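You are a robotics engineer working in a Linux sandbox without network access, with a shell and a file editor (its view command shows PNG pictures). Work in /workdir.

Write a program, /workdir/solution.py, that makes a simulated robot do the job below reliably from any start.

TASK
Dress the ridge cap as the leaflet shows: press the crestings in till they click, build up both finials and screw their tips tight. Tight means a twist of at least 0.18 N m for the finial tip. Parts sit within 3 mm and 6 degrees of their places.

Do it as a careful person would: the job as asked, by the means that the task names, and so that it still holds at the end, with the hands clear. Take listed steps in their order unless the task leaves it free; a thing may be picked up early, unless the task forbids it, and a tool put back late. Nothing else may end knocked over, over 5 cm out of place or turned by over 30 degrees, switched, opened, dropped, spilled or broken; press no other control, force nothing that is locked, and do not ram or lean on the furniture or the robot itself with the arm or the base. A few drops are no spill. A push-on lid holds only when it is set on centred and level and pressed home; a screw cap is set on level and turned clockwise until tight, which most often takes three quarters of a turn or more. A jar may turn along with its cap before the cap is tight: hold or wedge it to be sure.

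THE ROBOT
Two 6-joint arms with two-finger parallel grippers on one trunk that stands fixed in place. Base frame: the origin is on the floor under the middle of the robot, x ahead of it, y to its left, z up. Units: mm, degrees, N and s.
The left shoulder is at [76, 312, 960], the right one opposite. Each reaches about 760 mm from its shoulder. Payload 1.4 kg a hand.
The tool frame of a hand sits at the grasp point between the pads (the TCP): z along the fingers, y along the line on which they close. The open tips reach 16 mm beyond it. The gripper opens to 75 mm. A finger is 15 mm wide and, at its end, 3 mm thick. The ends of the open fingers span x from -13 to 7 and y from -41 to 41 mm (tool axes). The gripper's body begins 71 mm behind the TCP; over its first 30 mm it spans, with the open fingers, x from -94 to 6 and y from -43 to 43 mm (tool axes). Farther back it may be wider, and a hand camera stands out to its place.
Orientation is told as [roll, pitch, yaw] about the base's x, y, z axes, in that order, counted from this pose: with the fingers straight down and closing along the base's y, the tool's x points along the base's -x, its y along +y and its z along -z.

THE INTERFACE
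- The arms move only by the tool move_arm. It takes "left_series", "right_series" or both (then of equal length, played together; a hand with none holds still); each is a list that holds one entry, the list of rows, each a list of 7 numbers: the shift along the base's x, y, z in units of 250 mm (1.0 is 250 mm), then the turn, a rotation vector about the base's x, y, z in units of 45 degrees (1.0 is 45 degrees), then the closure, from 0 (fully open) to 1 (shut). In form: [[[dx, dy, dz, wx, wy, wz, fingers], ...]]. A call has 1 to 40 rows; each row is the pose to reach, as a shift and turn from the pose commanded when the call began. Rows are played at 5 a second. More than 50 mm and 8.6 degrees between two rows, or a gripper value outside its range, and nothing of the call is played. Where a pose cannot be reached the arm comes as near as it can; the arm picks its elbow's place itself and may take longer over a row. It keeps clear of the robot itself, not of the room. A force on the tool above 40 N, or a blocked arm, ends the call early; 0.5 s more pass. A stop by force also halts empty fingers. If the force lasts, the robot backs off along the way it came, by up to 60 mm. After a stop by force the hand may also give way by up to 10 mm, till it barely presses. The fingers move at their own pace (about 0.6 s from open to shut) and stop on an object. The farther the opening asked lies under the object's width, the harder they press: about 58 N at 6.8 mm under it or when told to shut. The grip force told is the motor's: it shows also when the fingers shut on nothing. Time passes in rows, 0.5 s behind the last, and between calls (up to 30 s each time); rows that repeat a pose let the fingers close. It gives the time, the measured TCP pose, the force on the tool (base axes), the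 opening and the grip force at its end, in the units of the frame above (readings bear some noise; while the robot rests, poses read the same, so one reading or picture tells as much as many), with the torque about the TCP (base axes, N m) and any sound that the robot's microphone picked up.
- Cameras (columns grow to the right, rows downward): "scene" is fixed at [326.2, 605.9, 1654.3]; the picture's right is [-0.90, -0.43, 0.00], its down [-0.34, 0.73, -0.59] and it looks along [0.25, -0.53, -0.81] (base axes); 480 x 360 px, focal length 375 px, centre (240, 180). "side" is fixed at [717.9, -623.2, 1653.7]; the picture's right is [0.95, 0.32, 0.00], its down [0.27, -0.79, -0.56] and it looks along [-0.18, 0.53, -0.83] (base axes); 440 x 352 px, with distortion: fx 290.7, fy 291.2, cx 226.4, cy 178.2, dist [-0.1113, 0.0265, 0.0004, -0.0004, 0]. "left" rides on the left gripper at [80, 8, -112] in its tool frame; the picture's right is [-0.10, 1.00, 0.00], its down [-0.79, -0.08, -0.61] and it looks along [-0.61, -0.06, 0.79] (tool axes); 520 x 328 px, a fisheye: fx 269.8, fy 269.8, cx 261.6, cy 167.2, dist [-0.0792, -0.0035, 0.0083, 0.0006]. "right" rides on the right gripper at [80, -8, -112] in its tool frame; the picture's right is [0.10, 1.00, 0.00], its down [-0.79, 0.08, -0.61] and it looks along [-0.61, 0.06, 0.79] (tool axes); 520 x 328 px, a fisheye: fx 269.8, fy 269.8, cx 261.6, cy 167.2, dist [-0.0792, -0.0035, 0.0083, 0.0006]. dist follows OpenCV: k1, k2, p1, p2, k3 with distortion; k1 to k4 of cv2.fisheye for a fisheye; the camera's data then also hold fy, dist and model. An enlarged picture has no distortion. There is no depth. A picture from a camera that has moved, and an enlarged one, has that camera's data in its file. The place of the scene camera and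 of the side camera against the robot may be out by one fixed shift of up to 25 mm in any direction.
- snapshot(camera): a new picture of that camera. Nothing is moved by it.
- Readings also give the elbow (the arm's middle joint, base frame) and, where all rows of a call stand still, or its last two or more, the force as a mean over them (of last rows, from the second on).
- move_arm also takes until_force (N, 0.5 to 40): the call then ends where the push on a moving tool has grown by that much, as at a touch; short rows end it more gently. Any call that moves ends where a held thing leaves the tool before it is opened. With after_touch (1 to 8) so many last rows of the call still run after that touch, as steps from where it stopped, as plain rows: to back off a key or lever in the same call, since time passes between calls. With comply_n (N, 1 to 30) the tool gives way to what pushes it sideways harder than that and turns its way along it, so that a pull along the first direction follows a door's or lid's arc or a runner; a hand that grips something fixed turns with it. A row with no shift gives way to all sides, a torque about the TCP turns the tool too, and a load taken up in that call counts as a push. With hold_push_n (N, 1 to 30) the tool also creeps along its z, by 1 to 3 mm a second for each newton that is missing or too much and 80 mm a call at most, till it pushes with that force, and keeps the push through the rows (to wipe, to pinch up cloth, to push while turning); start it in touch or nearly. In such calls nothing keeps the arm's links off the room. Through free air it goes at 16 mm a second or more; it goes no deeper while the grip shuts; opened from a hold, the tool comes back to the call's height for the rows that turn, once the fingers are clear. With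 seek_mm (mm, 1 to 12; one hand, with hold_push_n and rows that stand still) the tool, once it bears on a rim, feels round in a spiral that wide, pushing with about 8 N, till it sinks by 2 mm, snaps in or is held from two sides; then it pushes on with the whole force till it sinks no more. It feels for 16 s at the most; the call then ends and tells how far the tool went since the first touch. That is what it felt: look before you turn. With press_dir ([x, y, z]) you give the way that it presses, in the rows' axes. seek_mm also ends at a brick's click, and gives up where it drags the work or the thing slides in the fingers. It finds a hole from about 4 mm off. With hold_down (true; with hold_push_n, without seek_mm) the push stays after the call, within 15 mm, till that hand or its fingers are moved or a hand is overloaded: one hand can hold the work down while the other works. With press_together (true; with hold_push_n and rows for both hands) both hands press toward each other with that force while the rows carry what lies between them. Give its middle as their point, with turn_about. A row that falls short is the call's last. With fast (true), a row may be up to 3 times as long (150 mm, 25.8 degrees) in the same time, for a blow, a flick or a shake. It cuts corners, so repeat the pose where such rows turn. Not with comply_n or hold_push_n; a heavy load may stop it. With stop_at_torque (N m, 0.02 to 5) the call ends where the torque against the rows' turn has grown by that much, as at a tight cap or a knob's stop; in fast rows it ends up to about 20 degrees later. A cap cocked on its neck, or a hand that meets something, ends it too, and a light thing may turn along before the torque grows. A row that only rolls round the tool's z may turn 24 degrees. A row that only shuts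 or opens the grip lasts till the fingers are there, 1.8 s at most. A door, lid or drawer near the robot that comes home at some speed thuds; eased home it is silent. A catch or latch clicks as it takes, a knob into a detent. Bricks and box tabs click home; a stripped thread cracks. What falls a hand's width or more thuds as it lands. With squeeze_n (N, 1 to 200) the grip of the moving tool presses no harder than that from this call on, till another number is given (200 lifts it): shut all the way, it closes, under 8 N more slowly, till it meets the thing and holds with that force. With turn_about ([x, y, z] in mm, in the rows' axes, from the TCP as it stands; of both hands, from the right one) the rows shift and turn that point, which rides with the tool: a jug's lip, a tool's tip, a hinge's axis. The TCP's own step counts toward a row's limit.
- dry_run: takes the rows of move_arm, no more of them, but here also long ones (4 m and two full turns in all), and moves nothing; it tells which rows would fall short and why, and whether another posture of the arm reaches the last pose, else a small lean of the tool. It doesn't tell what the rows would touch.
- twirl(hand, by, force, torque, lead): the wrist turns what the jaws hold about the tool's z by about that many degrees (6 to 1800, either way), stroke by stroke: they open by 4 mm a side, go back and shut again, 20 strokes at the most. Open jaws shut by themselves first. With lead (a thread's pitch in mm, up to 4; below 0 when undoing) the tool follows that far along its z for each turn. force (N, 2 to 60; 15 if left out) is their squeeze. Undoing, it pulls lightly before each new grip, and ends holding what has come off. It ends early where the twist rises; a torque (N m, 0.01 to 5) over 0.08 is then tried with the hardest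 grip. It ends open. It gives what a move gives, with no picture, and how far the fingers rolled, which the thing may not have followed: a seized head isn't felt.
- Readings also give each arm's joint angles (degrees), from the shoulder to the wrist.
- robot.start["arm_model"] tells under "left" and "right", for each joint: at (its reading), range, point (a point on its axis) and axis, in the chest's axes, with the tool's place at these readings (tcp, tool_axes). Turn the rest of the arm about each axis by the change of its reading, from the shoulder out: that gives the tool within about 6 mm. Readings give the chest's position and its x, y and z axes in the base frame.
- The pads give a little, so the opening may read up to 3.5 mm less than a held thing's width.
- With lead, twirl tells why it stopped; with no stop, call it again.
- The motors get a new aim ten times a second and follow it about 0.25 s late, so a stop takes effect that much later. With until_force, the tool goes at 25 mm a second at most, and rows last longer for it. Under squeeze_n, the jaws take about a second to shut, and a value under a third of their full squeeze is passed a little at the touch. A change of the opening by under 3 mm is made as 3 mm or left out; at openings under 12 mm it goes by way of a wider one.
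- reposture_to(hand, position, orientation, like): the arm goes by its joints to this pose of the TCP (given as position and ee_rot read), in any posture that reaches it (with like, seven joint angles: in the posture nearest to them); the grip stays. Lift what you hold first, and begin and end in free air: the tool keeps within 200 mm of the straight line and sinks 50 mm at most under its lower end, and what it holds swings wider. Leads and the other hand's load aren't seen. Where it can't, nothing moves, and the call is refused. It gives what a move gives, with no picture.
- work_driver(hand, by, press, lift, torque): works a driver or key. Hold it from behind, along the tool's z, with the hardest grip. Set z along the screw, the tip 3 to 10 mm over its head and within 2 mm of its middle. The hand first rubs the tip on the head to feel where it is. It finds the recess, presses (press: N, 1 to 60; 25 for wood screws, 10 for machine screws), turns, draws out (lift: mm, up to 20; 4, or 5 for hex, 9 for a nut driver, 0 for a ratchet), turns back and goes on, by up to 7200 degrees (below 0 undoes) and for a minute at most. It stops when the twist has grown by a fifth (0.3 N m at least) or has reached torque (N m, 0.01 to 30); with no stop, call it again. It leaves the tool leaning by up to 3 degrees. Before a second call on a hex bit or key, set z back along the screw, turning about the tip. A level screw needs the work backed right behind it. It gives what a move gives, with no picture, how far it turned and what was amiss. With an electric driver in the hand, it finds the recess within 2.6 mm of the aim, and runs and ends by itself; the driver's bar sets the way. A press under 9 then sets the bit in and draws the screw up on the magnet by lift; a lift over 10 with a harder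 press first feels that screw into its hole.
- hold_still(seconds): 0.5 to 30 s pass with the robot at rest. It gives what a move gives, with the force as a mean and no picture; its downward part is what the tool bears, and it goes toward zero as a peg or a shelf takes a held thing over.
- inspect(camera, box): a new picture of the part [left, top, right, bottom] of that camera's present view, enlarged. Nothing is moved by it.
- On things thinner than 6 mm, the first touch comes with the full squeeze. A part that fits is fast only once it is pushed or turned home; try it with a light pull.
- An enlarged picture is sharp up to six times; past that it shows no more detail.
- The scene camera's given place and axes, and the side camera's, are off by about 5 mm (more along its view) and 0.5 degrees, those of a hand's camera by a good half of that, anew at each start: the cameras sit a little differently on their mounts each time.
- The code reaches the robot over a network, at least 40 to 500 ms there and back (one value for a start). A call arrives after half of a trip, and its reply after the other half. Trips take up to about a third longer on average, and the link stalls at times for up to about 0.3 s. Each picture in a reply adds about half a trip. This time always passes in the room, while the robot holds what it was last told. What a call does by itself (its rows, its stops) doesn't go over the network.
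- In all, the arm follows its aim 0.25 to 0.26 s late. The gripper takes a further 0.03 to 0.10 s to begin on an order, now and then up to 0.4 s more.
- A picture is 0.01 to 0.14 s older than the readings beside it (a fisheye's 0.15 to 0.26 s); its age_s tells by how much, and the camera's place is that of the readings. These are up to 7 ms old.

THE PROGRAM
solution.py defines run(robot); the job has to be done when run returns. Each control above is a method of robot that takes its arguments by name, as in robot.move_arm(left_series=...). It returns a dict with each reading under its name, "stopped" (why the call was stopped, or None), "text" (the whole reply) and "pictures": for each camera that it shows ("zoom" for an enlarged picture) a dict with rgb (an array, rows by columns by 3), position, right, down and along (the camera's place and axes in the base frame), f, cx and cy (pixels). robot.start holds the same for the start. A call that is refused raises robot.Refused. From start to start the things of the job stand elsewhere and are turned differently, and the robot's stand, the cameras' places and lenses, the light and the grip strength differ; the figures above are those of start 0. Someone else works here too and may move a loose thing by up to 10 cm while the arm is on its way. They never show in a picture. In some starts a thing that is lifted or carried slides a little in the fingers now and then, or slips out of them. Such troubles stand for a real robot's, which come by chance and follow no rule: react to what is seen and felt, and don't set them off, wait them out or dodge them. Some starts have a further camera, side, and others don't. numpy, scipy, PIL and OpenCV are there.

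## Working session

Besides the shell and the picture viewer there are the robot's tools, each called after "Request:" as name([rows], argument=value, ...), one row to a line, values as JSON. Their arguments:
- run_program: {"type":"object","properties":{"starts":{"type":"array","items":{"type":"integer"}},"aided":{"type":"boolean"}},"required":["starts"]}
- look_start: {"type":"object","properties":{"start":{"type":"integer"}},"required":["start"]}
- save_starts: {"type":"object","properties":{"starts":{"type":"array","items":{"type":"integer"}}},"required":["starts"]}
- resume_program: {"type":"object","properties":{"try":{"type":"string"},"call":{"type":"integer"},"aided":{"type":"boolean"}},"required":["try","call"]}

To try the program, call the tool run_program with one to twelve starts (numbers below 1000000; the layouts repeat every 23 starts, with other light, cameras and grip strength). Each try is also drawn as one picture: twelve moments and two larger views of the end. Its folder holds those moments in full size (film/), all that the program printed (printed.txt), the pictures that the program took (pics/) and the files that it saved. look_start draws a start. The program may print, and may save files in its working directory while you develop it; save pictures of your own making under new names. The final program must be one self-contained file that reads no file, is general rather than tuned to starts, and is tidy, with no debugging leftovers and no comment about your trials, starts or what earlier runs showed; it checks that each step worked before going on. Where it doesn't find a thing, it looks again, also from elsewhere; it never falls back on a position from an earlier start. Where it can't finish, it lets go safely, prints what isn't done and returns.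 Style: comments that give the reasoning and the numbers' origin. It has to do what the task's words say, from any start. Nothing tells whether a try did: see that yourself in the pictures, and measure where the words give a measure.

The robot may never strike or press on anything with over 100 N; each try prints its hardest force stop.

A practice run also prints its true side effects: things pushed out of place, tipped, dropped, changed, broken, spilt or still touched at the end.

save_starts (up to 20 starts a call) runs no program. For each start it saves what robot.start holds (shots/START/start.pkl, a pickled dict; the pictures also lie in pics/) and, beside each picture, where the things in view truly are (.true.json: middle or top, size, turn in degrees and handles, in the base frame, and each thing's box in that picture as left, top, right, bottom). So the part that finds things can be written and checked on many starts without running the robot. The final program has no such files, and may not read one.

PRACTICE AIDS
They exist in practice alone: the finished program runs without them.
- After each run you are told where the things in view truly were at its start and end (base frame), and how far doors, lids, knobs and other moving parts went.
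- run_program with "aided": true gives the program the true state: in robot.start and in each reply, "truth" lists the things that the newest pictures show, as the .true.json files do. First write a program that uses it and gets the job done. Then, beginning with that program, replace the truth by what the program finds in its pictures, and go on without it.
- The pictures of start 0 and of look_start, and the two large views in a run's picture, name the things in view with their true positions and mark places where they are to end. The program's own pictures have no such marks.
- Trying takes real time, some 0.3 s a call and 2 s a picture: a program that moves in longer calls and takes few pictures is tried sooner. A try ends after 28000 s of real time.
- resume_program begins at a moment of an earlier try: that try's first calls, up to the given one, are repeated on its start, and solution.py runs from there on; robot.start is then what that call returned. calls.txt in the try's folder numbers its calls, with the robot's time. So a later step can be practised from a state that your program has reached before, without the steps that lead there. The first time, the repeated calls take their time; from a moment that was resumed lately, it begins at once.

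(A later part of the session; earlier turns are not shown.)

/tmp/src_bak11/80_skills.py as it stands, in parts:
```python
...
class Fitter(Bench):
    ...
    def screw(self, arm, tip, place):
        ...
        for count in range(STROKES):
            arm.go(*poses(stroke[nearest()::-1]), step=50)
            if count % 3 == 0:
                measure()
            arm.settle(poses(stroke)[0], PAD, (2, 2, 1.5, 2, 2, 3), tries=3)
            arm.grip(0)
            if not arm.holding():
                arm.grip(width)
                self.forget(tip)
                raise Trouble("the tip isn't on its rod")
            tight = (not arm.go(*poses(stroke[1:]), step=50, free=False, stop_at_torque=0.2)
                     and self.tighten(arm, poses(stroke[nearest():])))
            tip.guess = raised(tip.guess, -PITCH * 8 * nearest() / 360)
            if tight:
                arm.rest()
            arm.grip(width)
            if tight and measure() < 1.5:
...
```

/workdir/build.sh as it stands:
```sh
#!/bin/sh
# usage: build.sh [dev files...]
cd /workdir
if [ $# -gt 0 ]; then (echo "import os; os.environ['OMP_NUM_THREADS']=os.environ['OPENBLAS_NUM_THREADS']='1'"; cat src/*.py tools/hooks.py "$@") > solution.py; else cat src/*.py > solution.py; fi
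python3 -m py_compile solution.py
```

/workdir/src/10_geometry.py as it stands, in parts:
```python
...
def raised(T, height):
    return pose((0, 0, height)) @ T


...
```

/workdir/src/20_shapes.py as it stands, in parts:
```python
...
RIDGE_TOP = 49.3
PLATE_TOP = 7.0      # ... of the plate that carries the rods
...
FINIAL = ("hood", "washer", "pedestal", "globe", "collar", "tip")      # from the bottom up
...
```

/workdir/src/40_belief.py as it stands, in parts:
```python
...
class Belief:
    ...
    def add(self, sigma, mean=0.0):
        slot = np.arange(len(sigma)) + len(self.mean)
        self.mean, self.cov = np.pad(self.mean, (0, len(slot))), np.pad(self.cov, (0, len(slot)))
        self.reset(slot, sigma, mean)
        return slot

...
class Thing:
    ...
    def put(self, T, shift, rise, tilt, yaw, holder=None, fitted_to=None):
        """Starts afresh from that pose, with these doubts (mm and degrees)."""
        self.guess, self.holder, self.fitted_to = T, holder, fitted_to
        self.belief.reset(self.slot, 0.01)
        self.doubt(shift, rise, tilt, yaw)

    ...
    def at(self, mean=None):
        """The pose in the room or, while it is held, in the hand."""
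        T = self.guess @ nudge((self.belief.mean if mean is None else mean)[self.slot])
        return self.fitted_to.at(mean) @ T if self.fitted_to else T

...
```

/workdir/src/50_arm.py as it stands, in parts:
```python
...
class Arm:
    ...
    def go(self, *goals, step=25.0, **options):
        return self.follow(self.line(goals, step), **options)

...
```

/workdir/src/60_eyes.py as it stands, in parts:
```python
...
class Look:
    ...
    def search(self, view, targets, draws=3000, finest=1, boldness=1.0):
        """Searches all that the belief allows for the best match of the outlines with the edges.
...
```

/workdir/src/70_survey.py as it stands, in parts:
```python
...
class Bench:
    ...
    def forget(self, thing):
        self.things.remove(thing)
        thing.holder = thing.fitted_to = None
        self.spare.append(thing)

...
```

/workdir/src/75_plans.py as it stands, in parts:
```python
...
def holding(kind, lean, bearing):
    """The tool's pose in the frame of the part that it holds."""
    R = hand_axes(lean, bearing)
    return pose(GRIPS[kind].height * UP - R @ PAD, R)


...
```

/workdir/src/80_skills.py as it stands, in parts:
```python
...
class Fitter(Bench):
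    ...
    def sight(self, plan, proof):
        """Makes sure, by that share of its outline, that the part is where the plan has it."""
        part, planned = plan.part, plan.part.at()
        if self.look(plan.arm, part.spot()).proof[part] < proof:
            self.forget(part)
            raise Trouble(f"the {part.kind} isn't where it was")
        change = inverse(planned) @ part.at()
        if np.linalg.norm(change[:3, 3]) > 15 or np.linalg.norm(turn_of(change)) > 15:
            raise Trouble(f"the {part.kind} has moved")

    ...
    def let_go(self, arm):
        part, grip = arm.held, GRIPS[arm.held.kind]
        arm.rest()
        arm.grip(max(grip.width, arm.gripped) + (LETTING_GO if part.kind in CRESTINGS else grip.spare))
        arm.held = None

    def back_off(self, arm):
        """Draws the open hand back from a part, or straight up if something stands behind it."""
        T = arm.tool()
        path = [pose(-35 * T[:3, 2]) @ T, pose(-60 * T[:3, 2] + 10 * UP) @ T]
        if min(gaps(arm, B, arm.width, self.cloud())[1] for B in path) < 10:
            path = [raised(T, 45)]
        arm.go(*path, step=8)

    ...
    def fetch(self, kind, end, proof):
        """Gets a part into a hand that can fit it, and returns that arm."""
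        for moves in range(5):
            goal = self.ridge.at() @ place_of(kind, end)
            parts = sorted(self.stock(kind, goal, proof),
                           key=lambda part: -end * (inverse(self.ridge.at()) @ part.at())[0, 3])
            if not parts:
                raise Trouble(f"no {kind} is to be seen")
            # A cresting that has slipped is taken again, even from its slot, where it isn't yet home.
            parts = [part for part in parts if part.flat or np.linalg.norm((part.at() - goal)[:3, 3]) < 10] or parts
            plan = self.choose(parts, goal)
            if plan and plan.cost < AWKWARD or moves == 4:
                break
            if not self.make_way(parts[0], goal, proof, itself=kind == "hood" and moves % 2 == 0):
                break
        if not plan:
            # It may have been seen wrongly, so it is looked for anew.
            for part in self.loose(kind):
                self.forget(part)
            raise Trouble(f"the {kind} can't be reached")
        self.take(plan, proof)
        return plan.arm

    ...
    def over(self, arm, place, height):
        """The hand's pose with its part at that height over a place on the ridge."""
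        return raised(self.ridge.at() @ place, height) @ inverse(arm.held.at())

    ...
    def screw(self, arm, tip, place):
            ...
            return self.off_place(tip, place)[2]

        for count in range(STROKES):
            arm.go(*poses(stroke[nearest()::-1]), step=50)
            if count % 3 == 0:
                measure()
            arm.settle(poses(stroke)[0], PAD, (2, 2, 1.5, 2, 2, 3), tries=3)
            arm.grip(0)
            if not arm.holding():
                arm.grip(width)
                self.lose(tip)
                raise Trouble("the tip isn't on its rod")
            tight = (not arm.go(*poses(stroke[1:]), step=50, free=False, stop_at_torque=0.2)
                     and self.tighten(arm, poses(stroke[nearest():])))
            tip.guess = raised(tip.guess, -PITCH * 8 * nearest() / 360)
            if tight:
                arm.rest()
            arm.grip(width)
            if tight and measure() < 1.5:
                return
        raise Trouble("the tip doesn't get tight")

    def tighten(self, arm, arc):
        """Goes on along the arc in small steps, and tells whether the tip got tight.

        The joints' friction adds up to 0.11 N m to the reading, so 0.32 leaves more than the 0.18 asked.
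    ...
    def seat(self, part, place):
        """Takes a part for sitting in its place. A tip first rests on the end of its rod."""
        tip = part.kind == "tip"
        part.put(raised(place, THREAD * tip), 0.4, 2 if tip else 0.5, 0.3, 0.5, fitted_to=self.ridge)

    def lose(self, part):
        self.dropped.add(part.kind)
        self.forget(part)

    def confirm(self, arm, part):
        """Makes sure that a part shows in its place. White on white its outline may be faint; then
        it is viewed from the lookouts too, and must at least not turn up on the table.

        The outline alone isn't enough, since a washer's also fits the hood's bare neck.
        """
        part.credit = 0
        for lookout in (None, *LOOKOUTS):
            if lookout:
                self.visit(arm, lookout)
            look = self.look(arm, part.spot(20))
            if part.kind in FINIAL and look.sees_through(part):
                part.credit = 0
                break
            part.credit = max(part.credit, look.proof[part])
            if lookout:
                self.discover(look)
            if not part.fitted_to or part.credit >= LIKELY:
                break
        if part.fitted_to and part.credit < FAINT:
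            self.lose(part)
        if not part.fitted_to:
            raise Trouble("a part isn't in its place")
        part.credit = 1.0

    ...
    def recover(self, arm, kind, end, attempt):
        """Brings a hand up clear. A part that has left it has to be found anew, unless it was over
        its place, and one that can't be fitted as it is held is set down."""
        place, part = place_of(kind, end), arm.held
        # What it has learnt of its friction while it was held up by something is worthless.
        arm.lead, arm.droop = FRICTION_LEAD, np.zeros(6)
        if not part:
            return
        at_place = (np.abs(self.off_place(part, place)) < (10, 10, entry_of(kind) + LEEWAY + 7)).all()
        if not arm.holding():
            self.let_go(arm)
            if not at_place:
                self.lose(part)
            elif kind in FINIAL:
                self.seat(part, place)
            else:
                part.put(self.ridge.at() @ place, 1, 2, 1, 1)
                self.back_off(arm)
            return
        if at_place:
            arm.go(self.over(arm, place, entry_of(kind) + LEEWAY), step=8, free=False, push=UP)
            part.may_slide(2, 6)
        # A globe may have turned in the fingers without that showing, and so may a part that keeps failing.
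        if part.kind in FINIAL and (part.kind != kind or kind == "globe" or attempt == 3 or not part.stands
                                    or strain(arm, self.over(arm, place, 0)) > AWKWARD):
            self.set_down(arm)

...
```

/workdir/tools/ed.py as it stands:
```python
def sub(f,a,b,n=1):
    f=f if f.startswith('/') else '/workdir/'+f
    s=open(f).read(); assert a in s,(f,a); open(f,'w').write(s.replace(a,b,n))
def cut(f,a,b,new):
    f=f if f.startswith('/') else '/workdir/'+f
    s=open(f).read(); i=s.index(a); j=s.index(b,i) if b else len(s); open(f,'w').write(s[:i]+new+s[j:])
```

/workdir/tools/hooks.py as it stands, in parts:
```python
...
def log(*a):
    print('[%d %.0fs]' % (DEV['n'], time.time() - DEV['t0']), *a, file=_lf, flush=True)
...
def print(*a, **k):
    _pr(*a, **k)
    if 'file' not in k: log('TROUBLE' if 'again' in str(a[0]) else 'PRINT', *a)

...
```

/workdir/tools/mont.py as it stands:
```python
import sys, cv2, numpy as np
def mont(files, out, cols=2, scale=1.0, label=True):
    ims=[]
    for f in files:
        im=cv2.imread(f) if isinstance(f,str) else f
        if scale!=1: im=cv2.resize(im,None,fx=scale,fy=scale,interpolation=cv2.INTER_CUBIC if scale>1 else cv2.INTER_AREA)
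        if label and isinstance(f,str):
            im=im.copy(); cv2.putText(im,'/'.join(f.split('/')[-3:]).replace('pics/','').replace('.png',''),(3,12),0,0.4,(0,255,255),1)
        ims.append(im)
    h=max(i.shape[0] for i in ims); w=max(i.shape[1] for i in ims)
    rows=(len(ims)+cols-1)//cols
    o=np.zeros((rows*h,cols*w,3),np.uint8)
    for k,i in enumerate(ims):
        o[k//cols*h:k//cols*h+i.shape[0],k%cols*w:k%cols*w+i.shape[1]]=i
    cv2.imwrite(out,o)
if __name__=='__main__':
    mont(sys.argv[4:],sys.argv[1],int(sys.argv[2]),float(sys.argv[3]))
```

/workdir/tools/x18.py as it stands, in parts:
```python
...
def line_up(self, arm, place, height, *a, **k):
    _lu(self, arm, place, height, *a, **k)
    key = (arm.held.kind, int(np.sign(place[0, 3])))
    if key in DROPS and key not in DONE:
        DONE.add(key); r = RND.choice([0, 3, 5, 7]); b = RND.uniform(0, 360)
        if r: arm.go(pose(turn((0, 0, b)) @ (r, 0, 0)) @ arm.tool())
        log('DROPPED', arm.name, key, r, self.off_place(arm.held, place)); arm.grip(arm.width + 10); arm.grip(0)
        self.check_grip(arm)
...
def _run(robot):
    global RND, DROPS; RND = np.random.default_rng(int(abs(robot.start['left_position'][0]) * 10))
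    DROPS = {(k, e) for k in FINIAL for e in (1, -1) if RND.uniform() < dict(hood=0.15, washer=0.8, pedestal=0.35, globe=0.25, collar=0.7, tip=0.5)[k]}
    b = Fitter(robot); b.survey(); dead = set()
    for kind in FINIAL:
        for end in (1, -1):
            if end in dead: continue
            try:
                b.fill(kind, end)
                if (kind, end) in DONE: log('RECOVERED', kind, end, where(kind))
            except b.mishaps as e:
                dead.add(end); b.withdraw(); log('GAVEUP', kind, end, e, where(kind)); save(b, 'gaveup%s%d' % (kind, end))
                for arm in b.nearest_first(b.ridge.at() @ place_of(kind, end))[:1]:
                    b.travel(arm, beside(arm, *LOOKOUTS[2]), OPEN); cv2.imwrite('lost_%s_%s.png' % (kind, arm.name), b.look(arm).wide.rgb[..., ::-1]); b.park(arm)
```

```bash
cd /workdir; W=125 ./E 071 "DROPPED|RECOVERED|GAVEUP|Error" 22 | sed 's/^\[[0-9]* [0-9]*s\] //' | awk '/^==/{print; next} /DROPPED/{printf "%s%s%s r=%s; ", $3,$4,"",$5; next} {print "   -> " substr($0,1,110)}' | grep -v "^$" | sed 's/   -> RECOVERED.*/OK/' | tr '\n' ' ' | sed 's/== /\n== /g'; echo; for s in 232 234 236; do echo "== $s"; k=hood; [ $s = 236 ] && k=washer; grep -v "sync\|CHECK\|settle" runs/071_start$s/log.txt | awk -v k=$k '/DROPPED/ && $0~k{p++} p{print} /FITTED/ && p && $0~k{p=0}' | sed 's/  */ /g' | sed -E 's/ d \[[^]]*\] \[[^]]*\]//; s/ (lily|clover|ring|tip|collar|globe|pedestal):[0-9.\/]*//g' | cut -c1-130 | head -32; done
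```

```text
== runs/071_start230 ('washer',1) r=0; OK ('pedestal',-1) r=5; OK ('globe',1) r=5; OK ('collar',-1) r=5; OK ('tip',-1) r=0; OK 
== runs/071_start231 ('hood',-1) r=0; OK ('washer',1) r=5; OK ('washer',-1) r=3; OK ('globe',-1) r=5; OK ('collar',1) r=7;    -> GAVEUP collar 1 the collar can't be reached [([596, 132, 746], 180), ([662, -347, 746], 0)] ('collar',-1) r=7; OK 
== runs/071_start232 ('hood',1) r=3; OK    -> GAVEUP washer 1 the washer sticks on its rod [([673, 258, 744], 0), ([611, -492, 744], 0)] ('washer',-1) r=3; OK ('globe',-1) r=5; OK ('collar',-1) r=7;    -> GAVEUP collar -1 the collar can't be reached [([613, 311, 746], 0), ([749, -248, 746], 0)] 
== runs/071_start233 ('washer',1) r=5; OK ('washer',-1) r=5; OK ('pedestal',1) r=5; OK ('globe',1) r=5; OK ('collar',1) r=5; OK ('collar',-1) r=5; OK 
== runs/071_start234 ('hood',-1) r=0; OK ('washer',1) r=0; OK ('washer',-1) r=5;    -> GAVEUP washer -1 no washer is to be seen [([671, 127, 806], 0), ([670, -228, 847], 3)] ('tip',1) r=3; OK 
== runs/071_start235 ('washer',1) r=3; OK ('washer',-1) r=0; OK ('globe',-1) r=3; OK ('collar',1) r=3; OK ('collar',-1) r=5; OK ('tip',1) r=5; OK ('tip',-1) r=5; OK 
== runs/071_start236 ('washer',1) r=7; OK ('pedestal',1) r=7; OK ('globe',-1) r=3; OK ('collar',1) r=0; OK ('collar',-1) r=3; OK ('tip',1) r=3; OK 
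== runs/071_start237 ('hood',1) r=0; OK ('washer',-1) r=5; OK ('pedestal',1) r=3; OK ('globe',-1) r=3; OK ('collar',1) r=0; OK ('collar',-1) r=3; OK ('tip',1) r=0; OK 
== 232
[109 225s] DROPPED left ('hood', 1) 3 [ 1.08 5.54 169.92]
[111 227s] TROUBLE Trying again: the hood isn't in the hand.
[116 233s] fit l [116] ridge:0.61/16
[117 234s] fit l [117] ridge:0.20/50
[117 234s] THROUGH hood False
[121 239s] fit l [121] ridge:0.78/250 hood:0.46/62 hood:0.89/36 washer:0.94/13
[122 240s] fit l [122] ridge:0.56/155 hood:0.25/262
[122 240s] THROUGH hood False
[123 242s] ident None [738. 152. 765.]
[125 246s] FITTED hood 1 [-0.22 -0.21 0.27 0.06 -0.06 -0.03] proof 0.46 
== 234
[315 642s] DROPPED right ('hood', -1) 0 [ -0.75 0.42 175.9 ]
[317 645s] TROUBLE Trying again: the hood isn't in the hand.
[322 652s] fit r [322] ridge:0.77/12
[323 653s] fit r [323] ridge:0.61/39
[323 653s] THROUGH hood False
[327 658s] fit r [327] ridge:0.71/235 washer:0.66/16 washer:0.87/22 hood:0.39/54 hood:0.77/38
[328 660s] fit r [328] ridge:0.60/245 hood:0.12/199
[328 660s] THROUGH hood False
[329 662s] ident None [ 720. -284. 765.]
[330 665s] ident None [506. -26. 765.]
[331 669s] ident None [ 513. -130. 765.]
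[335 674s] fit r [335] ridge:0.71/184 washer:0.77/14 washer:0.80/23 hood:0.31/33 hood:0.75/30
[336 675s] fit r [336] ridge:0.60/157 hood:0.10/154
[336 675s] THROUGH hood False
[340 681s] fit r [340] ridge:0.75/132 washer:0.34/6 washer:0.83/28 hood:0.66/30 hood:0.90/21
[341 682s] fit r [341] ridge:0.27/65 hood:0.11/146
[341 682s] THROUGH hood False
[343 685s] FITTED hood -1 [-0.08 -0.04 0.03 -0.03 0.01 -0.11] proof 0.66 
== 236
[227 441s] DROPPED left ('washer', 1) 7 [ -1.14 3.38 124.25]
[228 442s] EXTRA {'heard': 'thud'}
[229 443s] EXTRA {'heard': 'thud'}
[229 443s] TROUBLE Trying again: the washer isn't in the hand.
[234 449s] fit l [234] ridge:0.89/185 hood:0.77/20
[235 450s] fit l [235] ridge:0.97/184
[235 450s] THROUGH washer False
[239 455s] fit l [239] ridge:0.75/230 hood:0.73/56 washer:0.36/25 hood:0.89/27 washer:0.88/16
[240 456s] fit l [240] ridge:0.84/134 hood:0.85/229 washer:0.08/136
[240 456s] THROUGH washer False
[244 460s] fit l [244] ridge:0.74/187 hood:0.83/50 washer:0.40/19 hood:0.71/25 washer:0.79/14
[245 461s] fit l [245] ridge:0.80/173 hood:0.84/275 washer:0.12/111
[245 461s] THROUGH washer False
[246 462s] ident None [396. 515. 765.]
[250 467s] fit l [250] ridge:0.78/145 hood:0.68/44 washer:0.41/14 hood:0.90/19 washer:0.68/12
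[251 468s] fit l [251] ridge:0.77/139 hood:0.82/182 washer:0.25/62
[251 468s] THROUGH washer False
[252 470s] ident None [396. 551. 765.]
[256 474s] fit l [256] ridge:0.84/137 hood:0.70/52 washer:0.53/18
[257 475s] fit l [257] ridge:0.66/130 hood:0.82/140 washer:0.20/50
[257 475s] THROUGH washer False
[259 478s] FITTED washer 1 [-0.23 -0.11 -0.02 0.06 -0.05 0. ] proof 0.53 
```

```bash
cd /workdir; cat > /tmp/confstat.py <<'E'
import re,glob,collections,numpy as np
S=collections.defaultdict(list)
for f in sorted(glob.glob('/workdir/runs/0[4-6]*_start*/log.txt')):
    if f.split('/')[3][:3] not in ('043','046','050','057','060','069'): continue
    on=False
    for l in open(f):
        m=re.match(r'\[(\d+) \d+s\] (\w+) ?(\w*)',l)
        if m and m[2] in('LOWER','LOWER_HOOD','PRESS','SCREWED'): on=True; fits=[]
        elif on and '  fit' in l: fits.append(l)
        elif m and m[2]=='FITTED' and on:
            on=False; k=m[3]
            q=[[tuple(map(float,x)) for x in re.findall(k+r':([\d.]+)/(\d+)',x)] for x in fits]
            S[k].append((float(re.search(r'proof (\S+)',l)[1]),len(fits),f.split('/')[3],m[1], max(q[1],key=lambda a:a[1])[0] if len(q)>1 and q[1] else -1))
for k,v in S.items():
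    print(k,len(v),'proof',np.percentile([x[0] for x in v],[0,2,10,50]).round(2),'zoom',np.percentile([x[4] for x in v],[0,2,10,50]).round(2),'fallback',[(x[2],x[3],x[1],x[4]) for x in v if x[1]>3][:6])
E
python3 /tmp/confstat.py; python3 tools/mont.py /tmp/m.png 4 0.6 runs/071_start236/o0{240,245,251,257}.jpg runs/071_start232/o0122.jpg runs/071_start234/o0{328,336}.jpg runs/071_start231/lost_collar_left.png
```

```text
lily 142 proof [0.39 0.42 0.47 0.52] zoom [0.23 0.29 0.34 0.42] fallback [('050_start74', '166', 4, 0.43), ('050_start78', '190', 4, 0.34), ('057_start115', '137', 4, 0.34), ('057_start122', '123', 4, 0.41), ('060_start162', '135', 4, 0.41), ('060_start162', '197', 4, 0.35)]
clover 139 proof [0.38 0.47 0.49 0.59] zoom [0.17 0.31 0.35 0.45] fallback [('046_start46', '408', 4, 0.21), ('057_start117', '261', 6, 0.17), ('060_start167', '215', 4, 0.38), ('069_start207', '260', 4, 0.43)]
ring 137 proof [0.46 0.5  0.55 0.65] zoom [0.32 0.33 0.4  0.44] fallback [('060_start162', '411', 4, 0.42)]
hood 136 proof [0.49 0.51 0.56 0.74] zoom [0.2  0.3  0.36 0.67] fallback [('046_start46', '609', 4, 0.2), ('050_start77', '549', 4, 0.34), ('050_start79', '561', 4, 0.36), ('050_start80', '448', 4, 0.39), ('057_start115', '453', 4, 0.33), ('057_start123', '579', 4, 0.35)]
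washer 136 proof [0.55 0.62 0.73 0.89] zoom [0.28 0.51 0.66 0.88] fallback []
pedestal 135 proof [0.34 0.53 0.59 0.72] zoom [0.26 0.29 0.37 0.47] fallback []
globe 133 proof [0.42 0.53 0.6  0.73] zoom [0.16 0.2  0.33 0.66] fallback []
collar 132 proof [0.47 0.48 0.54 0.63] zoom [0.35 0.44 0.51 0.62] fallback [('069_start212', '937', 4, 0.44)]
tip 132 proof [0.48 0.6  0.73 0.83] zoom [0.15 0.26 0.33 0.69] fallback []
```

View /tmp/m.png

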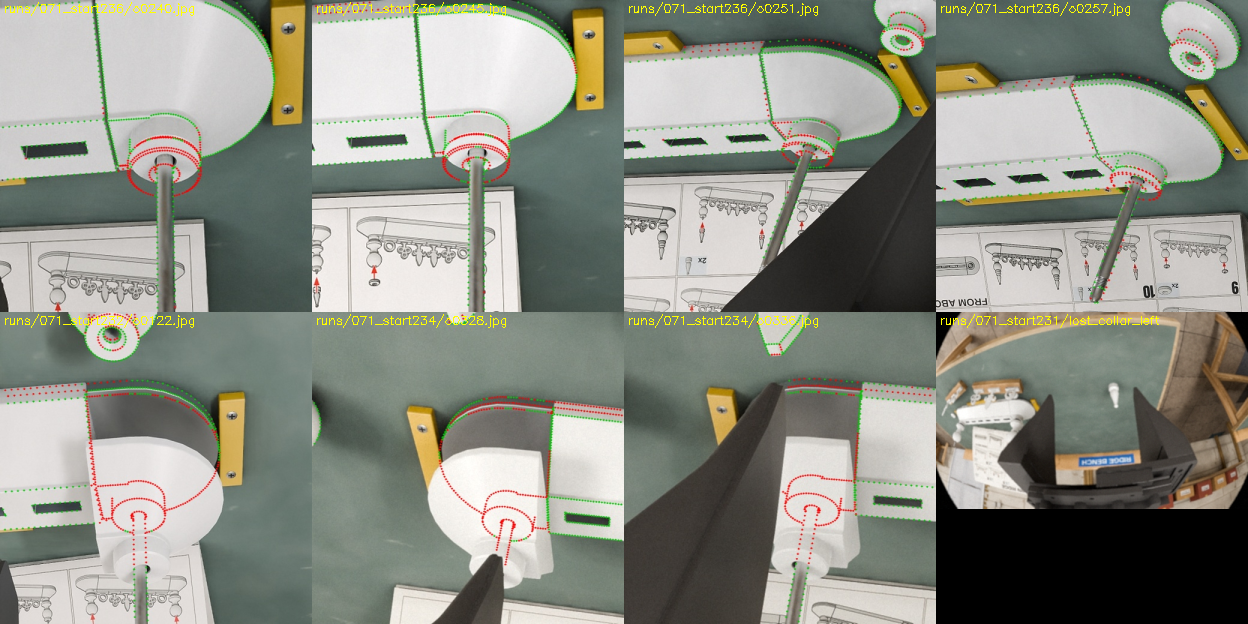

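```bash
cd /workdir; PYTHONPATH=tools python3 - <<'E'
from ed import *
f='src/80_skills.py'
cut(f,'    def lose(self','    def confirm(self','')
sub(f,'self.lose(tip)','self.forget(tip)')
sub(f,'''            self.lose(part)
        if not part.fitted_to:''','''            self.forget(part)
        if not part.fitted_to:''')
cut(f,'''        if not arm.holding():
            self.let_go(arm)
            if not at_place''','''        if at_place:
            arm.go(self.over''','''        if not arm.holding():
            seated = self.over(arm, place, 0)
            self.dropped.add(part.kind)
            self.let_go(arm)
            if not at_place:
                self.forget(part)
            elif kind in FINIAL[1:]:
                # Whether it has dropped onto its rod shows from where it would have been let go.
                self.seat(part, place)
                arm.go(seated, step=8)
            else:
                # A cresting isn't home yet, and a hood may hang on the ridge's end.
                hung = (RIDGE_TOP - PLATE_TOP) * (kind == "hood")
                part.put(raised(self.ridge.at() @ place, hung), 1, 2 + hung / 2, 1, 1 + hung / 10)
                self.back_off(arm)
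            return
''')
sub(f,'''            # A cresting that has slipped is taken again, even from its slot, where it isn't yet home.
            parts = [part for part in parts if part.flat or np.linalg.norm((part.at() - goal)[:3, 3]) < 10] or parts''','''            # A part that has slipped is taken again, even from its slot or its rod.
            parts = [part for part in parts if part.flat or np.linalg.norm((part.at() - goal)[:2, 3]) < 10] or parts''')
E
sed -e 's/dict(hood=0.15, washer=0.8, pedestal=0.35, globe=0.25, collar=0.7, tip=0.5)/dict(hood=0.9, washer=1, pedestal=0.6, globe=0, collar=0, tip=0)/; s/for kind in FINIAL:/for kind in FINIAL[:3]:/; s/r = RND.choice(\[0, 3, 5, 7\])/r = RND.choice([0, 2, 4] if key[0] == "hood" else [3, 7, 9])/' tools/x18.py > tools/x19.py; ./build.sh tools/x19.py; sed -n '/def recover/,/def fill/p' src/80_skills.py
```

```text
    def recover(self, arm, kind, end, attempt):
        """Brings a hand up clear. A part that has left it has to be found anew, unless it was over
        its place, and one that can't be fitted as it is held is set down."""
        place, part = place_of(kind, end), arm.held
        # What it has learnt of its friction while it was held up by something is worthless.
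        arm.lead, arm.droop = FRICTION_LEAD, np.zeros(6)
        if not part:
            return
        at_place = (np.abs(self.off_place(part, place)) < (10, 10, entry_of(kind) + LEEWAY + 7)).all()
        if not arm.holding():
            seated = self.over(arm, place, 0)
            self.dropped.add(part.kind)
            self.let_go(arm)
            if not at_place:
                self.forget(part)
            elif kind in FINIAL[1:]:
                # Whether it has dropped onto its rod shows from where it would have been let go.
                self.seat(part, place)
                arm.go(seated, step=8)
            else:
                # A cresting isn't home yet, and a hood may hang on the ridge's end.
                hung = (RIDGE_TOP - PLATE_TOP) * (kind == "hood")
                part.put(raised(self.ridge.at() @ place, hung), 1, 2 + hung / 2, 1, 1 + hung / 10)
                self.back_off(arm)
            return
        if at_place:
            arm.go(self.over(arm, place, entry_of(kind) + LEEWAY), step=8, free=False, push=UP)
            part.may_slide(2, 6)
        # A globe may have turned in the fingers without that showing, and so may a part that keeps failing.
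        if part.kind in FINIAL and (part.kind != kind or kind == "globe" or attempt == 3 or not part.stands
                                    or strain(arm, self.over(arm, place, 0)) > AWKWARD):
            self.set_down(arm)

    def fill(self, kind, end):
```

Request:
run_program(starts=[238,239,240,241,253,254], aided=true)

```text
start 238: the program ran to its end; ended at 1026 s after 770 calls; force stops 0; side effects: none; picture: runs/072_start238/film.png
truly, at the start (base frame, mm): end hood middle [779.0, 318.0, 767.0], turned 105.0 degrees; weather washer middle [572.0, 230.0, 744.0], turned 119.0 degrees; finial pedestal middle [663.0, 269.0, 758.0], turned 98.0 degrees; finial globe middle [568.0, 382.0, 762.0], turned 112.0 degrees; finial collar middle [473.0, 279.0, 746.0], turned 108.0 degrees; end hood middle [753.0, -444.0, 767.0], turned -86.0 degrees; weather washer middle [561.0, -408.0, 744.0], turned -124.0 degrees; finial pedestal middle [471.0, -407.0, 758.0], turned -86.0 degrees; finial globe middle [539.0, -312.0, 762.0], turned -112.0 degrees; finial collar middle [460.0, -335.0, 746.0], turned -70.0 degrees; lily cresting middle [516.0, 82.0, 793.0], turned -113.0 degrees; clover cresting middle [488.0, 15.0, 783.0], turned -113.0 degrees; ring cresting middle [544.0, 148.0, 774.0], turned -113.0 degrees; finial tip middle [544.0, 303.0, 779.0], turned -125.0 degrees; lily cresting middle [463.0, -192.0, 793.0], turned -123.0 degrees; clover cresting middle [540.0, -70.0, 783.0], turned -123.0 degrees
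truly, at the end (base frame, mm): end hood middle [670.0, 143.0, 775.0], turned 90.0 degrees; weather washer middle [669.0, 128.0, 806.0], turned -32.0 degrees; finial pedestal middle [671.0, 128.0, 828.0], turned 58.0 degrees; finial globe middle [568.0, 382.0, 762.0], turned 112.0 degrees; finial collar middle [473.0, 279.0, 746.0], turned 108.0 degrees; end hood middle [670.0, -242.0, 775.0], turned -90.0 degrees; weather washer middle [670.0, -227.0, 806.0], turned -93.0 degrees; finial pedestal middle [670.0, -229.0, 828.0], turned 38.0 degrees; finial globe middle [537.0, -310.0, 762.0], turned -114.0 degrees; finial collar middle [460.0, -335.0, 746.0], turned -70.0 degrees; lily cresting middle [516.0, 82.0, 793.0], turned -113.0 degrees; clover cresting middle [488.0, 15.0, 783.0], turned -113.0 degrees; ring cresting middle [544.0, 148.0, 774.0], turned -113.0 degrees; finial tip middle [544.0, 303.0, 779.0], turned -125.0 degrees; lily cresting middle [463.0, -192.0, 793.0], turned -123.0 degrees; clover cresting middle [540.0, -70.0, 783.0], turned -123.0 degrees
Trying again: the hood isn't in the hand.
Trying again: the hood has moved.
Trying again: the hood isn't in the hand.
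Trying again: the hood has moved.
Trying again: the washer isn't in the hand.
Trying again: the washer isn't where it was.
Trying again: the washer isn't in the hand.
Trying again: the pedestal isn't in the hand.
Trying again: a part isn't in its place.

start 239: the program ran to its end; ended at 1921 s after 1246 calls; force stops 0; side effects: none; picture: runs/072_start239/film.png
truly, at the start (base frame, mm): end hood middle [718.0, 359.0, 767.0], turned 87.0 degrees; weather washer middle [468.0, 210.0, 744.0], turned 58.0 degrees; finial pedestal middle [551.0, 127.0, 758.0], turned 101.0 degrees; finial globe middle [570.0, 368.0, 762.0], turned 111.0 degrees; finial collar middle [527.0, 241.0, 746.0], turned 83.0 degrees; end hood middle [799.0, -425.0, 767.0], turned -110.0 degrees; weather washer middle [618.0, -515.0, 744.0], turned -121.0 degrees; finial pedestal middle [459.0, -445.0, 758.0], turned -93.0 degrees; finial globe middle [558.0, -332.0, 762.0], turned -123.0 degrees; finial collar middle [585.0, -400.0, 746.0], turned -86.0 degrees; lily cresting middle [474.0, 64.0, 793.0], turned -94.0 degrees; clover cresting middle [470.0, -8.0, 783.0], turned -94.0 degrees; ring cresting middle [479.0, 136.0, 774.0], turned -94.0 degrees; finial tip middle [458.0, 376.0, 779.0], turned -88.0 degrees; lily cresting middle [471.0, -228.0, 793.0], turned -115.0 degrees; clover cresting middle [533.0, -98.0, 783.0], turned -115.0 degrees
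truly, at the end (base frame, mm): end hood middle [671.0, 143.0, 775.0], turned 91.0 degrees; weather washer middle [594.0, 116.0, 756.0], turned 117.0 degrees; finial pedestal middle [541.0, 130.0, 758.0], turned 106.0 degrees; finial globe middle [570.0, 368.0, 762.0], turned 111.0 degrees; finial collar middle [527.0, 241.0, 746.0], turned 83.0 degrees; end hood middle [670.0, -243.0, 775.0], turned -90.0 degrees; weather washer middle [669.0, -229.0, 806.0], turned -82.0 degrees; finial pedestal middle [669.0, -228.0, 828.0], turned -59.0 degrees; finial globe middle [558.0, -332.0, 762.0], turned -123.0 degrees; finial collar middle [585.0, -400.0, 746.0], turned -86.0 degrees; lily cresting middle [474.0, 64.0, 793.0], turned -94.0 degrees; clover cresting middle [470.0, -8.0, 783.0], turned -94.0 degrees; ring cresting middle [479.0, 136.0, 774.0], turned -94.0 degrees; finial tip middle [458.0, 376.0, 779.0], turned -88.0 degrees; lily cresting middle [471.0, -228.0, 793.0], turned -115.0 degrees; clover cresting middle [533.0, -98.0, 783.0], turned -115.0 degrees
Trying again: the hood isn't in the hand.
Trying again: the hood has moved.
Trying again: the hood isn't in the hand.
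Trying again: the hood has moved.
Trying again: the washer isn't in the hand.
Trying again: a part isn't in its place.
Trying again: the washer can't be reached.
Trying again: the washer isn't in the hand.

start 240: the program ran to its end; ended at 811 s after 597 calls; force stops 0; side effects: none; picture: runs/072_start240/film.png
truly, at the start (base frame, mm): end hood middle [691.0, 341.0, 767.0], turned 102.0 degrees; weather washer middle [561.0, 283.0, 744.0], turned 85.0 degrees; finial pedestal middle [549.0, 198.0, 758.0], turned 94.0 degrees; finial globe middle [701.0, 249.0, 762.0], turned 94.0 degrees; finial collar middle [574.0, 345.0, 746.0], turned 93.0 degrees; end hood middle [676.0, -413.0, 767.0], turned -119.0 degrees; weather washer middle [589.0, -521.0, 744.0], turned -114.0 degrees; finial pedestal middle [455.0, -407.0, 758.0], turned -67.0 degrees; finial globe middle [531.0, -325.0, 762.0], turned -101.0 degrees; finial collar middle [450.0, -263.0, 746.0], turned -72.0 degrees; lily cresting middle [458.0, 60.0, 793.0], turned -93.0 degrees; clover cresting middle [454.0, -12.0, 783.0], turned -93.0 degrees; ring cresting middle [463.0, 132.0, 774.0], turned -93.0 degrees; finial tip middle [445.0, 396.0, 779.0], turned -127.0 degrees; lily cresting middle [543.0, -247.0, 793.0], turned -86.0 degrees; clover cresting middle [533.0, -103.0, 783.0], turned -86.0 degrees
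truly, at the end (base frame, mm): 
Trying again: the hood isn't in the hand.
Trying again: the hood has moved.
Trying again: the hood isn't in the hand.
Trying again: the hood has moved.
Trying again: the washer isn't in the hand.
Trying again: a part isn't in its place.
Trying again: the right arm is held up.
Trying again: the right arm is held up.
Trying again: the right arm is held up.
Trying again: the right arm is held up.

start 241: the program ran to its end; ended at 862 s after 613 calls; force stops 0; side effects: none; picture: runs/072_start241/film.png
truly, at the start (base frame, mm): end hood middle [764.0, 357.0, 767.0], turned 88.0 degrees; weather washer middle [494.0, 244.0, 744.0], turned 117.0 degrees; finial pedestal middle [629.0, 275.0, 758.0], turned 68.0 degrees; finial globe middle [630.0, 381.0, 762.0], turned 77.0 degrees; finial collar middle [529.0, 359.0, 746.0], turned 112.0 degrees; end hood middle [696.0, -440.0, 767.0], turned -104.0 degrees; weather washer middle [588.0, -407.0, 744.0], turned -129.0 degrees; finial pedestal middle [491.0, -464.0, 758.0], turned -105.0 degrees; finial globe middle [660.0, -345.0, 762.0], turned -91.0 degrees; finial collar middle [544.0, -327.0, 746.0], turned -123.0 degrees; lily cresting middle [480.0, 78.0, 793.0], turned -98.0 degrees; clover cresting middle [470.0, 7.0, 783.0], turned -98.0 degrees; ring cresting middle [490.0, 149.0, 774.0], turned -98.0 degrees; finial tip middle [536.0, 302.0, 779.0], turned -68.0 degrees; lily cresting middle [514.0, -231.0, 793.0], turned -70.0 degrees; clover cresting middle [464.0, -95.0, 783.0], turned -70.0 degrees
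truly, at the end (base frame, mm): end hood middle [671.0, 143.0, 775.0], turned 90.0 degrees; weather washer middle [670.0, 128.0, 806.0], turned 134.0 degrees; finial pedestal middle [780.0, 393.0, 758.0], turned 27.0 degrees; finial globe middle [617.0, 393.0, 762.0], turned 82.0 degrees; finial collar middle [529.0, 359.0, 746.0], turned 112.0 degrees; end hood middle [668.0, -243.0, 775.0], turned -90.0 degrees; weather washer middle [669.0, -228.0, 806.0], turned -136.0 degrees; finial pedestal middle [491.0, -464.0, 758.0], turned -105.0 degrees; finial globe middle [660.0, -345.0, 762.0], turned -91.0 degrees; finial collar middle [544.0, -327.0, 746.0], turned -123.0 degrees; lily cresting middle [480.0, 78.0, 793.0], turned -98.0 degrees; clover cresting middle [470.0, 7.0, 783.0], turned -98.0 degrees; ring cresting middle [490.0, 149.0, 774.0], turned -98.0 degrees; finial tip middle [536.0, 302.0, 779.0], turned -68.0 degrees; lily cresting middle [514.0, -231.0, 793.0], turned -70.0 degrees; clover cresting middle [464.0, -95.0, 783.0], turned -70.0 degrees
Trying again: the hood isn't in the hand.
Trying again: the hood has moved.
Trying again: the hood isn't in the hand.
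Trying again: the hood has moved.
Trying again: the washer isn't in the hand.
Trying again: the washer isn't in the hand.
Trying again: a part isn't in its place.
Trying again: the pedestal isn't in the hand.
Trying again: the pedestal has rolled out of reach.
Trying again: the pedestal has rolled out of reach.
Trying again: the pedestal has rolled out of reach.
Trying again: the pedestal has rolled out of reach.
Trying again: the pedestal has rolled out of reach.

start 253: the program ran to its end; ended at 1545 s after 1117 calls; force stops 0; side effects: none; picture: runs/072_start253/film.png
truly, at the start (base frame, mm): end hood middle [773.0, 346.0, 767.0], turned 68.0 degrees; weather washer middle [454.0, 254.0, 744.0], turned 76.0 degrees; finial pedestal middle [571.0, 234.0, 758.0], turned 84.0 degrees; finial globe middle [560.0, 321.0, 762.0], turned 56.0 degrees; finial collar middle [453.0, 319.0, 746.0], turned 77.0 degrees; end hood middle [676.0, -369.0, 767.0], turned -94.0 degrees; weather washer middle [650.0, -468.0, 744.0], turned -98.0 degrees; finial pedestal middle [459.0, -441.0, 758.0], turned -117.0 degrees; finial globe middle [574.0, -339.0, 762.0], turned -76.0 degrees; finial collar middle [495.0, -323.0, 746.0], turned -77.0 degrees; lily cresting middle [527.0, 68.0, 793.0], turned -97.0 degrees; clover cresting middle [518.0, -4.0, 783.0], turned -97.0 degrees; ring cresting middle [536.0, 139.0, 774.0], turned -97.0 degrees; finial tip middle [538.0, 441.0, 779.0], turned -117.0 degrees; lily cresting middle [514.0, -238.0, 793.0], turned -99.0 degrees; clover cresting middle [537.0, -96.0, 783.0], turned -99.0 degrees
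truly, at the end (base frame, mm): end hood middle [672.0, 143.0, 775.0], turned 90.0 degrees; weather washer middle [568.0, 129.0, 756.0], turned -67.0 degrees; finial pedestal middle [571.0, 234.0, 758.0], turned 84.0 degrees; finial globe middle [560.0, 321.0, 762.0], turned 56.0 degrees; finial collar middle [453.0, 319.0, 746.0], turned 77.0 degrees; end hood middle [669.0, -243.0, 775.0], turned -90.0 degrees; weather washer middle [605.0, -491.0, 756.0], turned -110.0 degrees; finial pedestal middle [459.0, -441.0, 758.0], turned -117.0 degrees; finial globe middle [574.0, -339.0, 762.0], turned -76.0 degrees; finial collar middle [495.0, -323.0, 746.0], turned -77.0 degrees; lily cresting middle [527.0, 68.0, 793.0], turned -97.0 degrees; clover cresting middle [518.0, -4.0, 783.0], turned -97.0 degrees; ring cresting middle [536.0, 139.0, 774.0], turned -97.0 degrees; finial tip middle [538.0, 441.0, 779.0], turned -117.0 degrees; lily cresting middle [514.0, -238.0, 793.0], turned -99.0 degrees; clover cresting middle [537.0, -96.0, 783.0], turned -99.0 degrees
Trying again: the hood isn't in the hand.
Trying again: the hood has moved.
Trying again: the hood isn't in the hand.
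Trying again: the washer isn't in the hand.
Trying again: a part isn't in its place.
Trying again: the washer isn't where it was.
Trying again: the washer isn't in the hand.
Trying again: a part isn't in its place.
Trying again: no washer is to be seen.

start 254: the program ran to its end; ended at 442 s after 301 calls; force stops 0; side effects: none; picture: runs/072_start254/film.png
truly, at the start (base frame, mm): end hood middle [737.0, 316.0, 767.0], turned 76.0 degrees; weather washer middle [450.0, 264.0, 744.0], turned 91.0 degrees; finial pedestal middle [573.0, 277.0, 758.0], turned 98.0 degrees; finial globe middle [581.0, 378.0, 762.0], turned 124.0 degrees; finial collar middle [500.0, 338.0, 746.0], turned 74.0 degrees; end hood middle [685.0, -429.0, 767.0], turned -64.0 degrees; weather washer middle [550.0, -428.0, 744.0], turned -87.0 degrees; finial pedestal middle [478.0, -451.0, 758.0], turned -119.0 degrees; finial globe middle [558.0, -327.0, 762.0], turned -85.0 degrees; finial collar middle [436.0, -308.0, 746.0], turned -92.0 degrees; lily cresting middle [548.0, 81.0, 793.0], turned -99.0 degrees; clover cresting middle [536.0, 10.0, 783.0], turned -99.0 degrees; ring cresting middle [559.0, 152.0, 774.0], turned -99.0 degrees; finial tip middle [612.0, 449.0, 779.0], turned -66.0 degrees; lily cresting middle [558.0, -231.0, 793.0], turned -70.0 degrees; clover cresting middle [509.0, -96.0, 783.0], turned -70.0 degrees
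truly, at the end (base frame, mm): end hood middle [670.0, 144.0, 775.0], turned 90.0 degrees; weather washer middle [450.0, 264.0, 744.0], turned 91.0 degrees; finial pedestal middle [573.0, 277.0, 758.0], turned 98.0 degrees; finial globe middle [581.0, 378.0, 762.0], turned 124.0 degrees; finial collar middle [500.0, 338.0, 746.0], turned 74.0 degrees; end hood middle [670.0, -243.0, 775.0], turned -90.0 degrees; weather washer middle [550.0, -428.0, 744.0], turned -87.0 degrees; finial pedestal middle [478.0, -451.0, 758.0], turned -119.0 degrees; finial globe middle [558.0, -327.0, 762.0], turned -85.0 degrees; finial collar middle [436.0, -308.0, 746.0], turned -92.0 degrees; lily cresting middle [548.0, 81.0, 793.0], turned -99.0 degrees; clover cresting middle [536.0, 10.0, 783.0], turned -99.0 degrees; ring cresting middle [559.0, 152.0, 774.0], turned -99.0 degrees; finial tip middle [612.0, 449.0, 779.0], turned -66.0 degrees; lily cresting middle [558.0, -231.0, 793.0], turned -70.0 degrees; clover cresting middle [509.0, -96.0, 783.0], turned -70.0 degrees
Trying again: the hood isn't in the hand.
Trying again: the hood has moved.
Trying again: the hood isn't in the hand.
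Trying again: the hood isn't in the hand.
Trying again: the hood has moved.
Trying again: the hood has moved.
```

```bash
cd /workdir; W=130 ./E 072_start240 "DROPPED|TROUBLE|GAVEUP|Error|EXTRA|PLAN|THROUGH|RECOV|sync.*False" 60 | tail -32; W=150 ./E 072_start254 "DROPPED|TROUBLE|GAVEUP|Error|EXTRA|PLAN|sight|RECOV|TAKEN|MOVED|LOWER" 40; tail -12 runs/072_start240/log.txt | cut -c1-160
```

```text
== runs/072_start240
[65 147s] PLAN hood left 0.87 lean 60 [683.7 319.81 740.12] bearing 12
[104 195s] DROPPED left ('hood', 1) 0 [ 0.19 0.24 175.41]
[105 197s] EXTRA {'heard': 'thud'}
[106 197s] TROUBLE Trying again: the hood isn't in the hand.
[111 213s] PLAN hood left 0.89 lean 60 [657.39 120.91 789.34] bearing -1
[116 225s] TROUBLE Trying again: the hood has moved.
[135 283s] PLAN hood left 0.95 lean 62.5 [656.4 121.19 751.96] bearing -3
[189 364s] THROUGH hood False
[192 369s] RECOVERED hood 1 [([669, 144, 775], 0), ([676, -413, 767], 0)]
[192 380s] PLAN hood right 0.00 lean 42.5 [ 666.95 -407.1 740.01] bearing -15
[231 447s] PLAN tip right 0.00 lean 45 [ 514.54 -424.02 740.04] bearing -15
[268 521s] PLAN hood right 3.42 lean 52.5 [ 673.41 -407. 739.85] bearing 6
[325 599s] DROPPED right ('hood', -1) 2 [ 0.86 3.9 167.34]
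[327 601s] TROUBLE Trying again: the hood isn't in the hand.
[332 614s] PLAN hood right 2.81 lean 65 [ 654.76 -234.59 788.87] bearing -50
[337 625s] TROUBLE Trying again: the hood has moved.
[356 681s] PLAN hood right 3.28 lean 65 [ 653.4 -233.98 750.05] bearing -49
[466 862s] THROUGH hood False
[476 872s] RECOVERED hood -1 [([671, 144, 775], 0), ([668, -244, 775], 0)]
[476 877s] PLAN washer left 2.51 lean 47.5 [550.71 277.58 739.73] bearing -0
[517 928s] DROPPED left ('washer', 1) 7 [ 1.68 6.73 130.08]
[518 929s] EXTRA {'heard': 'thud'}
[519 930s] TROUBLE Trying again: the washer isn't in the hand.
[526 939s] THROUGH washer True
[526 939s] TROUBLE Trying again: a part isn't in its place.
[542 970s] TROUBLE Trying again: the right arm is held up.
[548 978s] GAVEUP washer 1 the right arm is held up [([433, 187, 756], 116), ([589, -521, 744], 0)]
[560 990s] TROUBLE Trying again: the right arm is held up.
[571 998s] TROUBLE Trying again: the right arm is held up.
[577 1003s] TROUBLE Trying again: the right arm is held up.
[591 1015s] GAVEUP washer -1 the right arm is held up [([433, 187, 756], 116), ([589, -521, 744], 0)]
== runs/072_start254
[60 139s] PLAN hood left 2.63 lean 55 [731.13 291.43 739.77] bearing -15
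[65 150s] sight hood 0.83
[69 153s] sight hood 0.89
[74 156s] sight hood 0.89
[82 164s] TAKEN hood w 32.9 in-hand off [ 0.53 -0.99 0.21] [-0. -0.38 -0.38] [732, 316, 792] yaw 75 tilt 2 z [763, 821] err [ -2.78 -10.02 0.54]
[99 185s] DROPPED left ('hood', 1) 0 [ -0.96 -0.05 174.46]
[101 186s] TROUBLE Trying again: the hood isn't in the hand.
[106 199s] PLAN hood left 1.47 lean 55 [664.01 118.5 789.12] bearing -11
[111 210s] sight hood 0.70
[111 210s] TROUBLE Trying again: the hood has moved.
[130 273s] PLAN hood left 1.60 lean 55 [656.13 120.92 751.15] bearing -26
[135 284s] sight hood 0.59
[139 289s] sight hood 0.71
[144 296s] sight hood 0.73
[152 304s] EXTRA {'stopped in row 7 (left hand)': 'the held thing left the tool'}
[152 304s] TROUBLE Trying again: the hood isn't in the hand.
[158 320s] PLAN hood left 1.59 lean 55 [664.9 118.21 789.48] bearing -1
[163 332s] sight hood 0.67
[166 337s] GAVEUP hood 1 the hood has moved [([670, 144, 775], 0), ([685, -429, 767], 0)]
[172 354s] PLAN hood right 2.37 lean 62.5 [ 664.5 -425.28 739.98] bearing -15
[178 366s] sight hood 0.72
[182 370s] sight hood 0.76
[186 373s] sight hood 0.83
[193 381s] TAKEN hood w 32.8 in-hand off [ 0.03 -0.14 -0.49] [-0.36 0.06 0. ] [681, -429, 801] yaw -64 tilt 1 z [773, 830] err [-14.77 -9.2 -0.35]
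[242 438s] DROPPED right ('hood', -1) 0 [ -0.89 0.17 176.13]
[243 439s] EXTRA {'heard': 'thud'}
[244 440s] TROUBLE Trying again: the hood isn't in the hand.
[249 452s] PLAN hood right 1.60 lean 55 [ 658.89 -237.21 789.68] bearing 19
[254 463s] sight hood 0.34
[254 463s] TROUBLE Trying again: the hood has moved.
[273 524s] PLAN hood right 2.24 lean 65 [ 660.63 -240.15 825.12] bearing 10
[278 535s] sight hood 0.31
[282 539s] sight hood 0.32
[282 539s] TROUBLE Trying again: the hood has moved.
[284 550s] PLAN hood right 3.38 lean 67.5 [ 660.12 -239.53 825.01] bearing 53
[289 562s] sight hood 0.31
[293 567s] sight hood 0.23
[295 571s] GAVEUP hood -1 the hood isn't where it was [([670, 144, 775], 0), ([670, -243, 775], 0)]

Traceback (most recent call last):
  File "solution.py", line 2446, in run
    try: pickle.dump(dict(robot.start), open('start.pkl', 'wb')); _run(Proxy(robot))
                                                                  ~~~~^^^^^^^^^^^^^^
  File "solution.py", line 2477, in _run
    b.travel(arm, beside(arm, *LOOKOUTS[2]), OPEN); cv2.imwrite('lost_%s_%s.png' % (kind, arm.name), b.look(arm).wide.rgb[..., ::-1]); b.park(arm)
    ~~~~~~~~^^^^^^^^^^^^^^^^^^^^^^^^^^^^^^^^^^^^^^
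  File "solution.py", line 1172, in travel
    raise Trouble(f"the {arm.name} arm is held up")
<run_path>.Trouble: the right arm is held up
```

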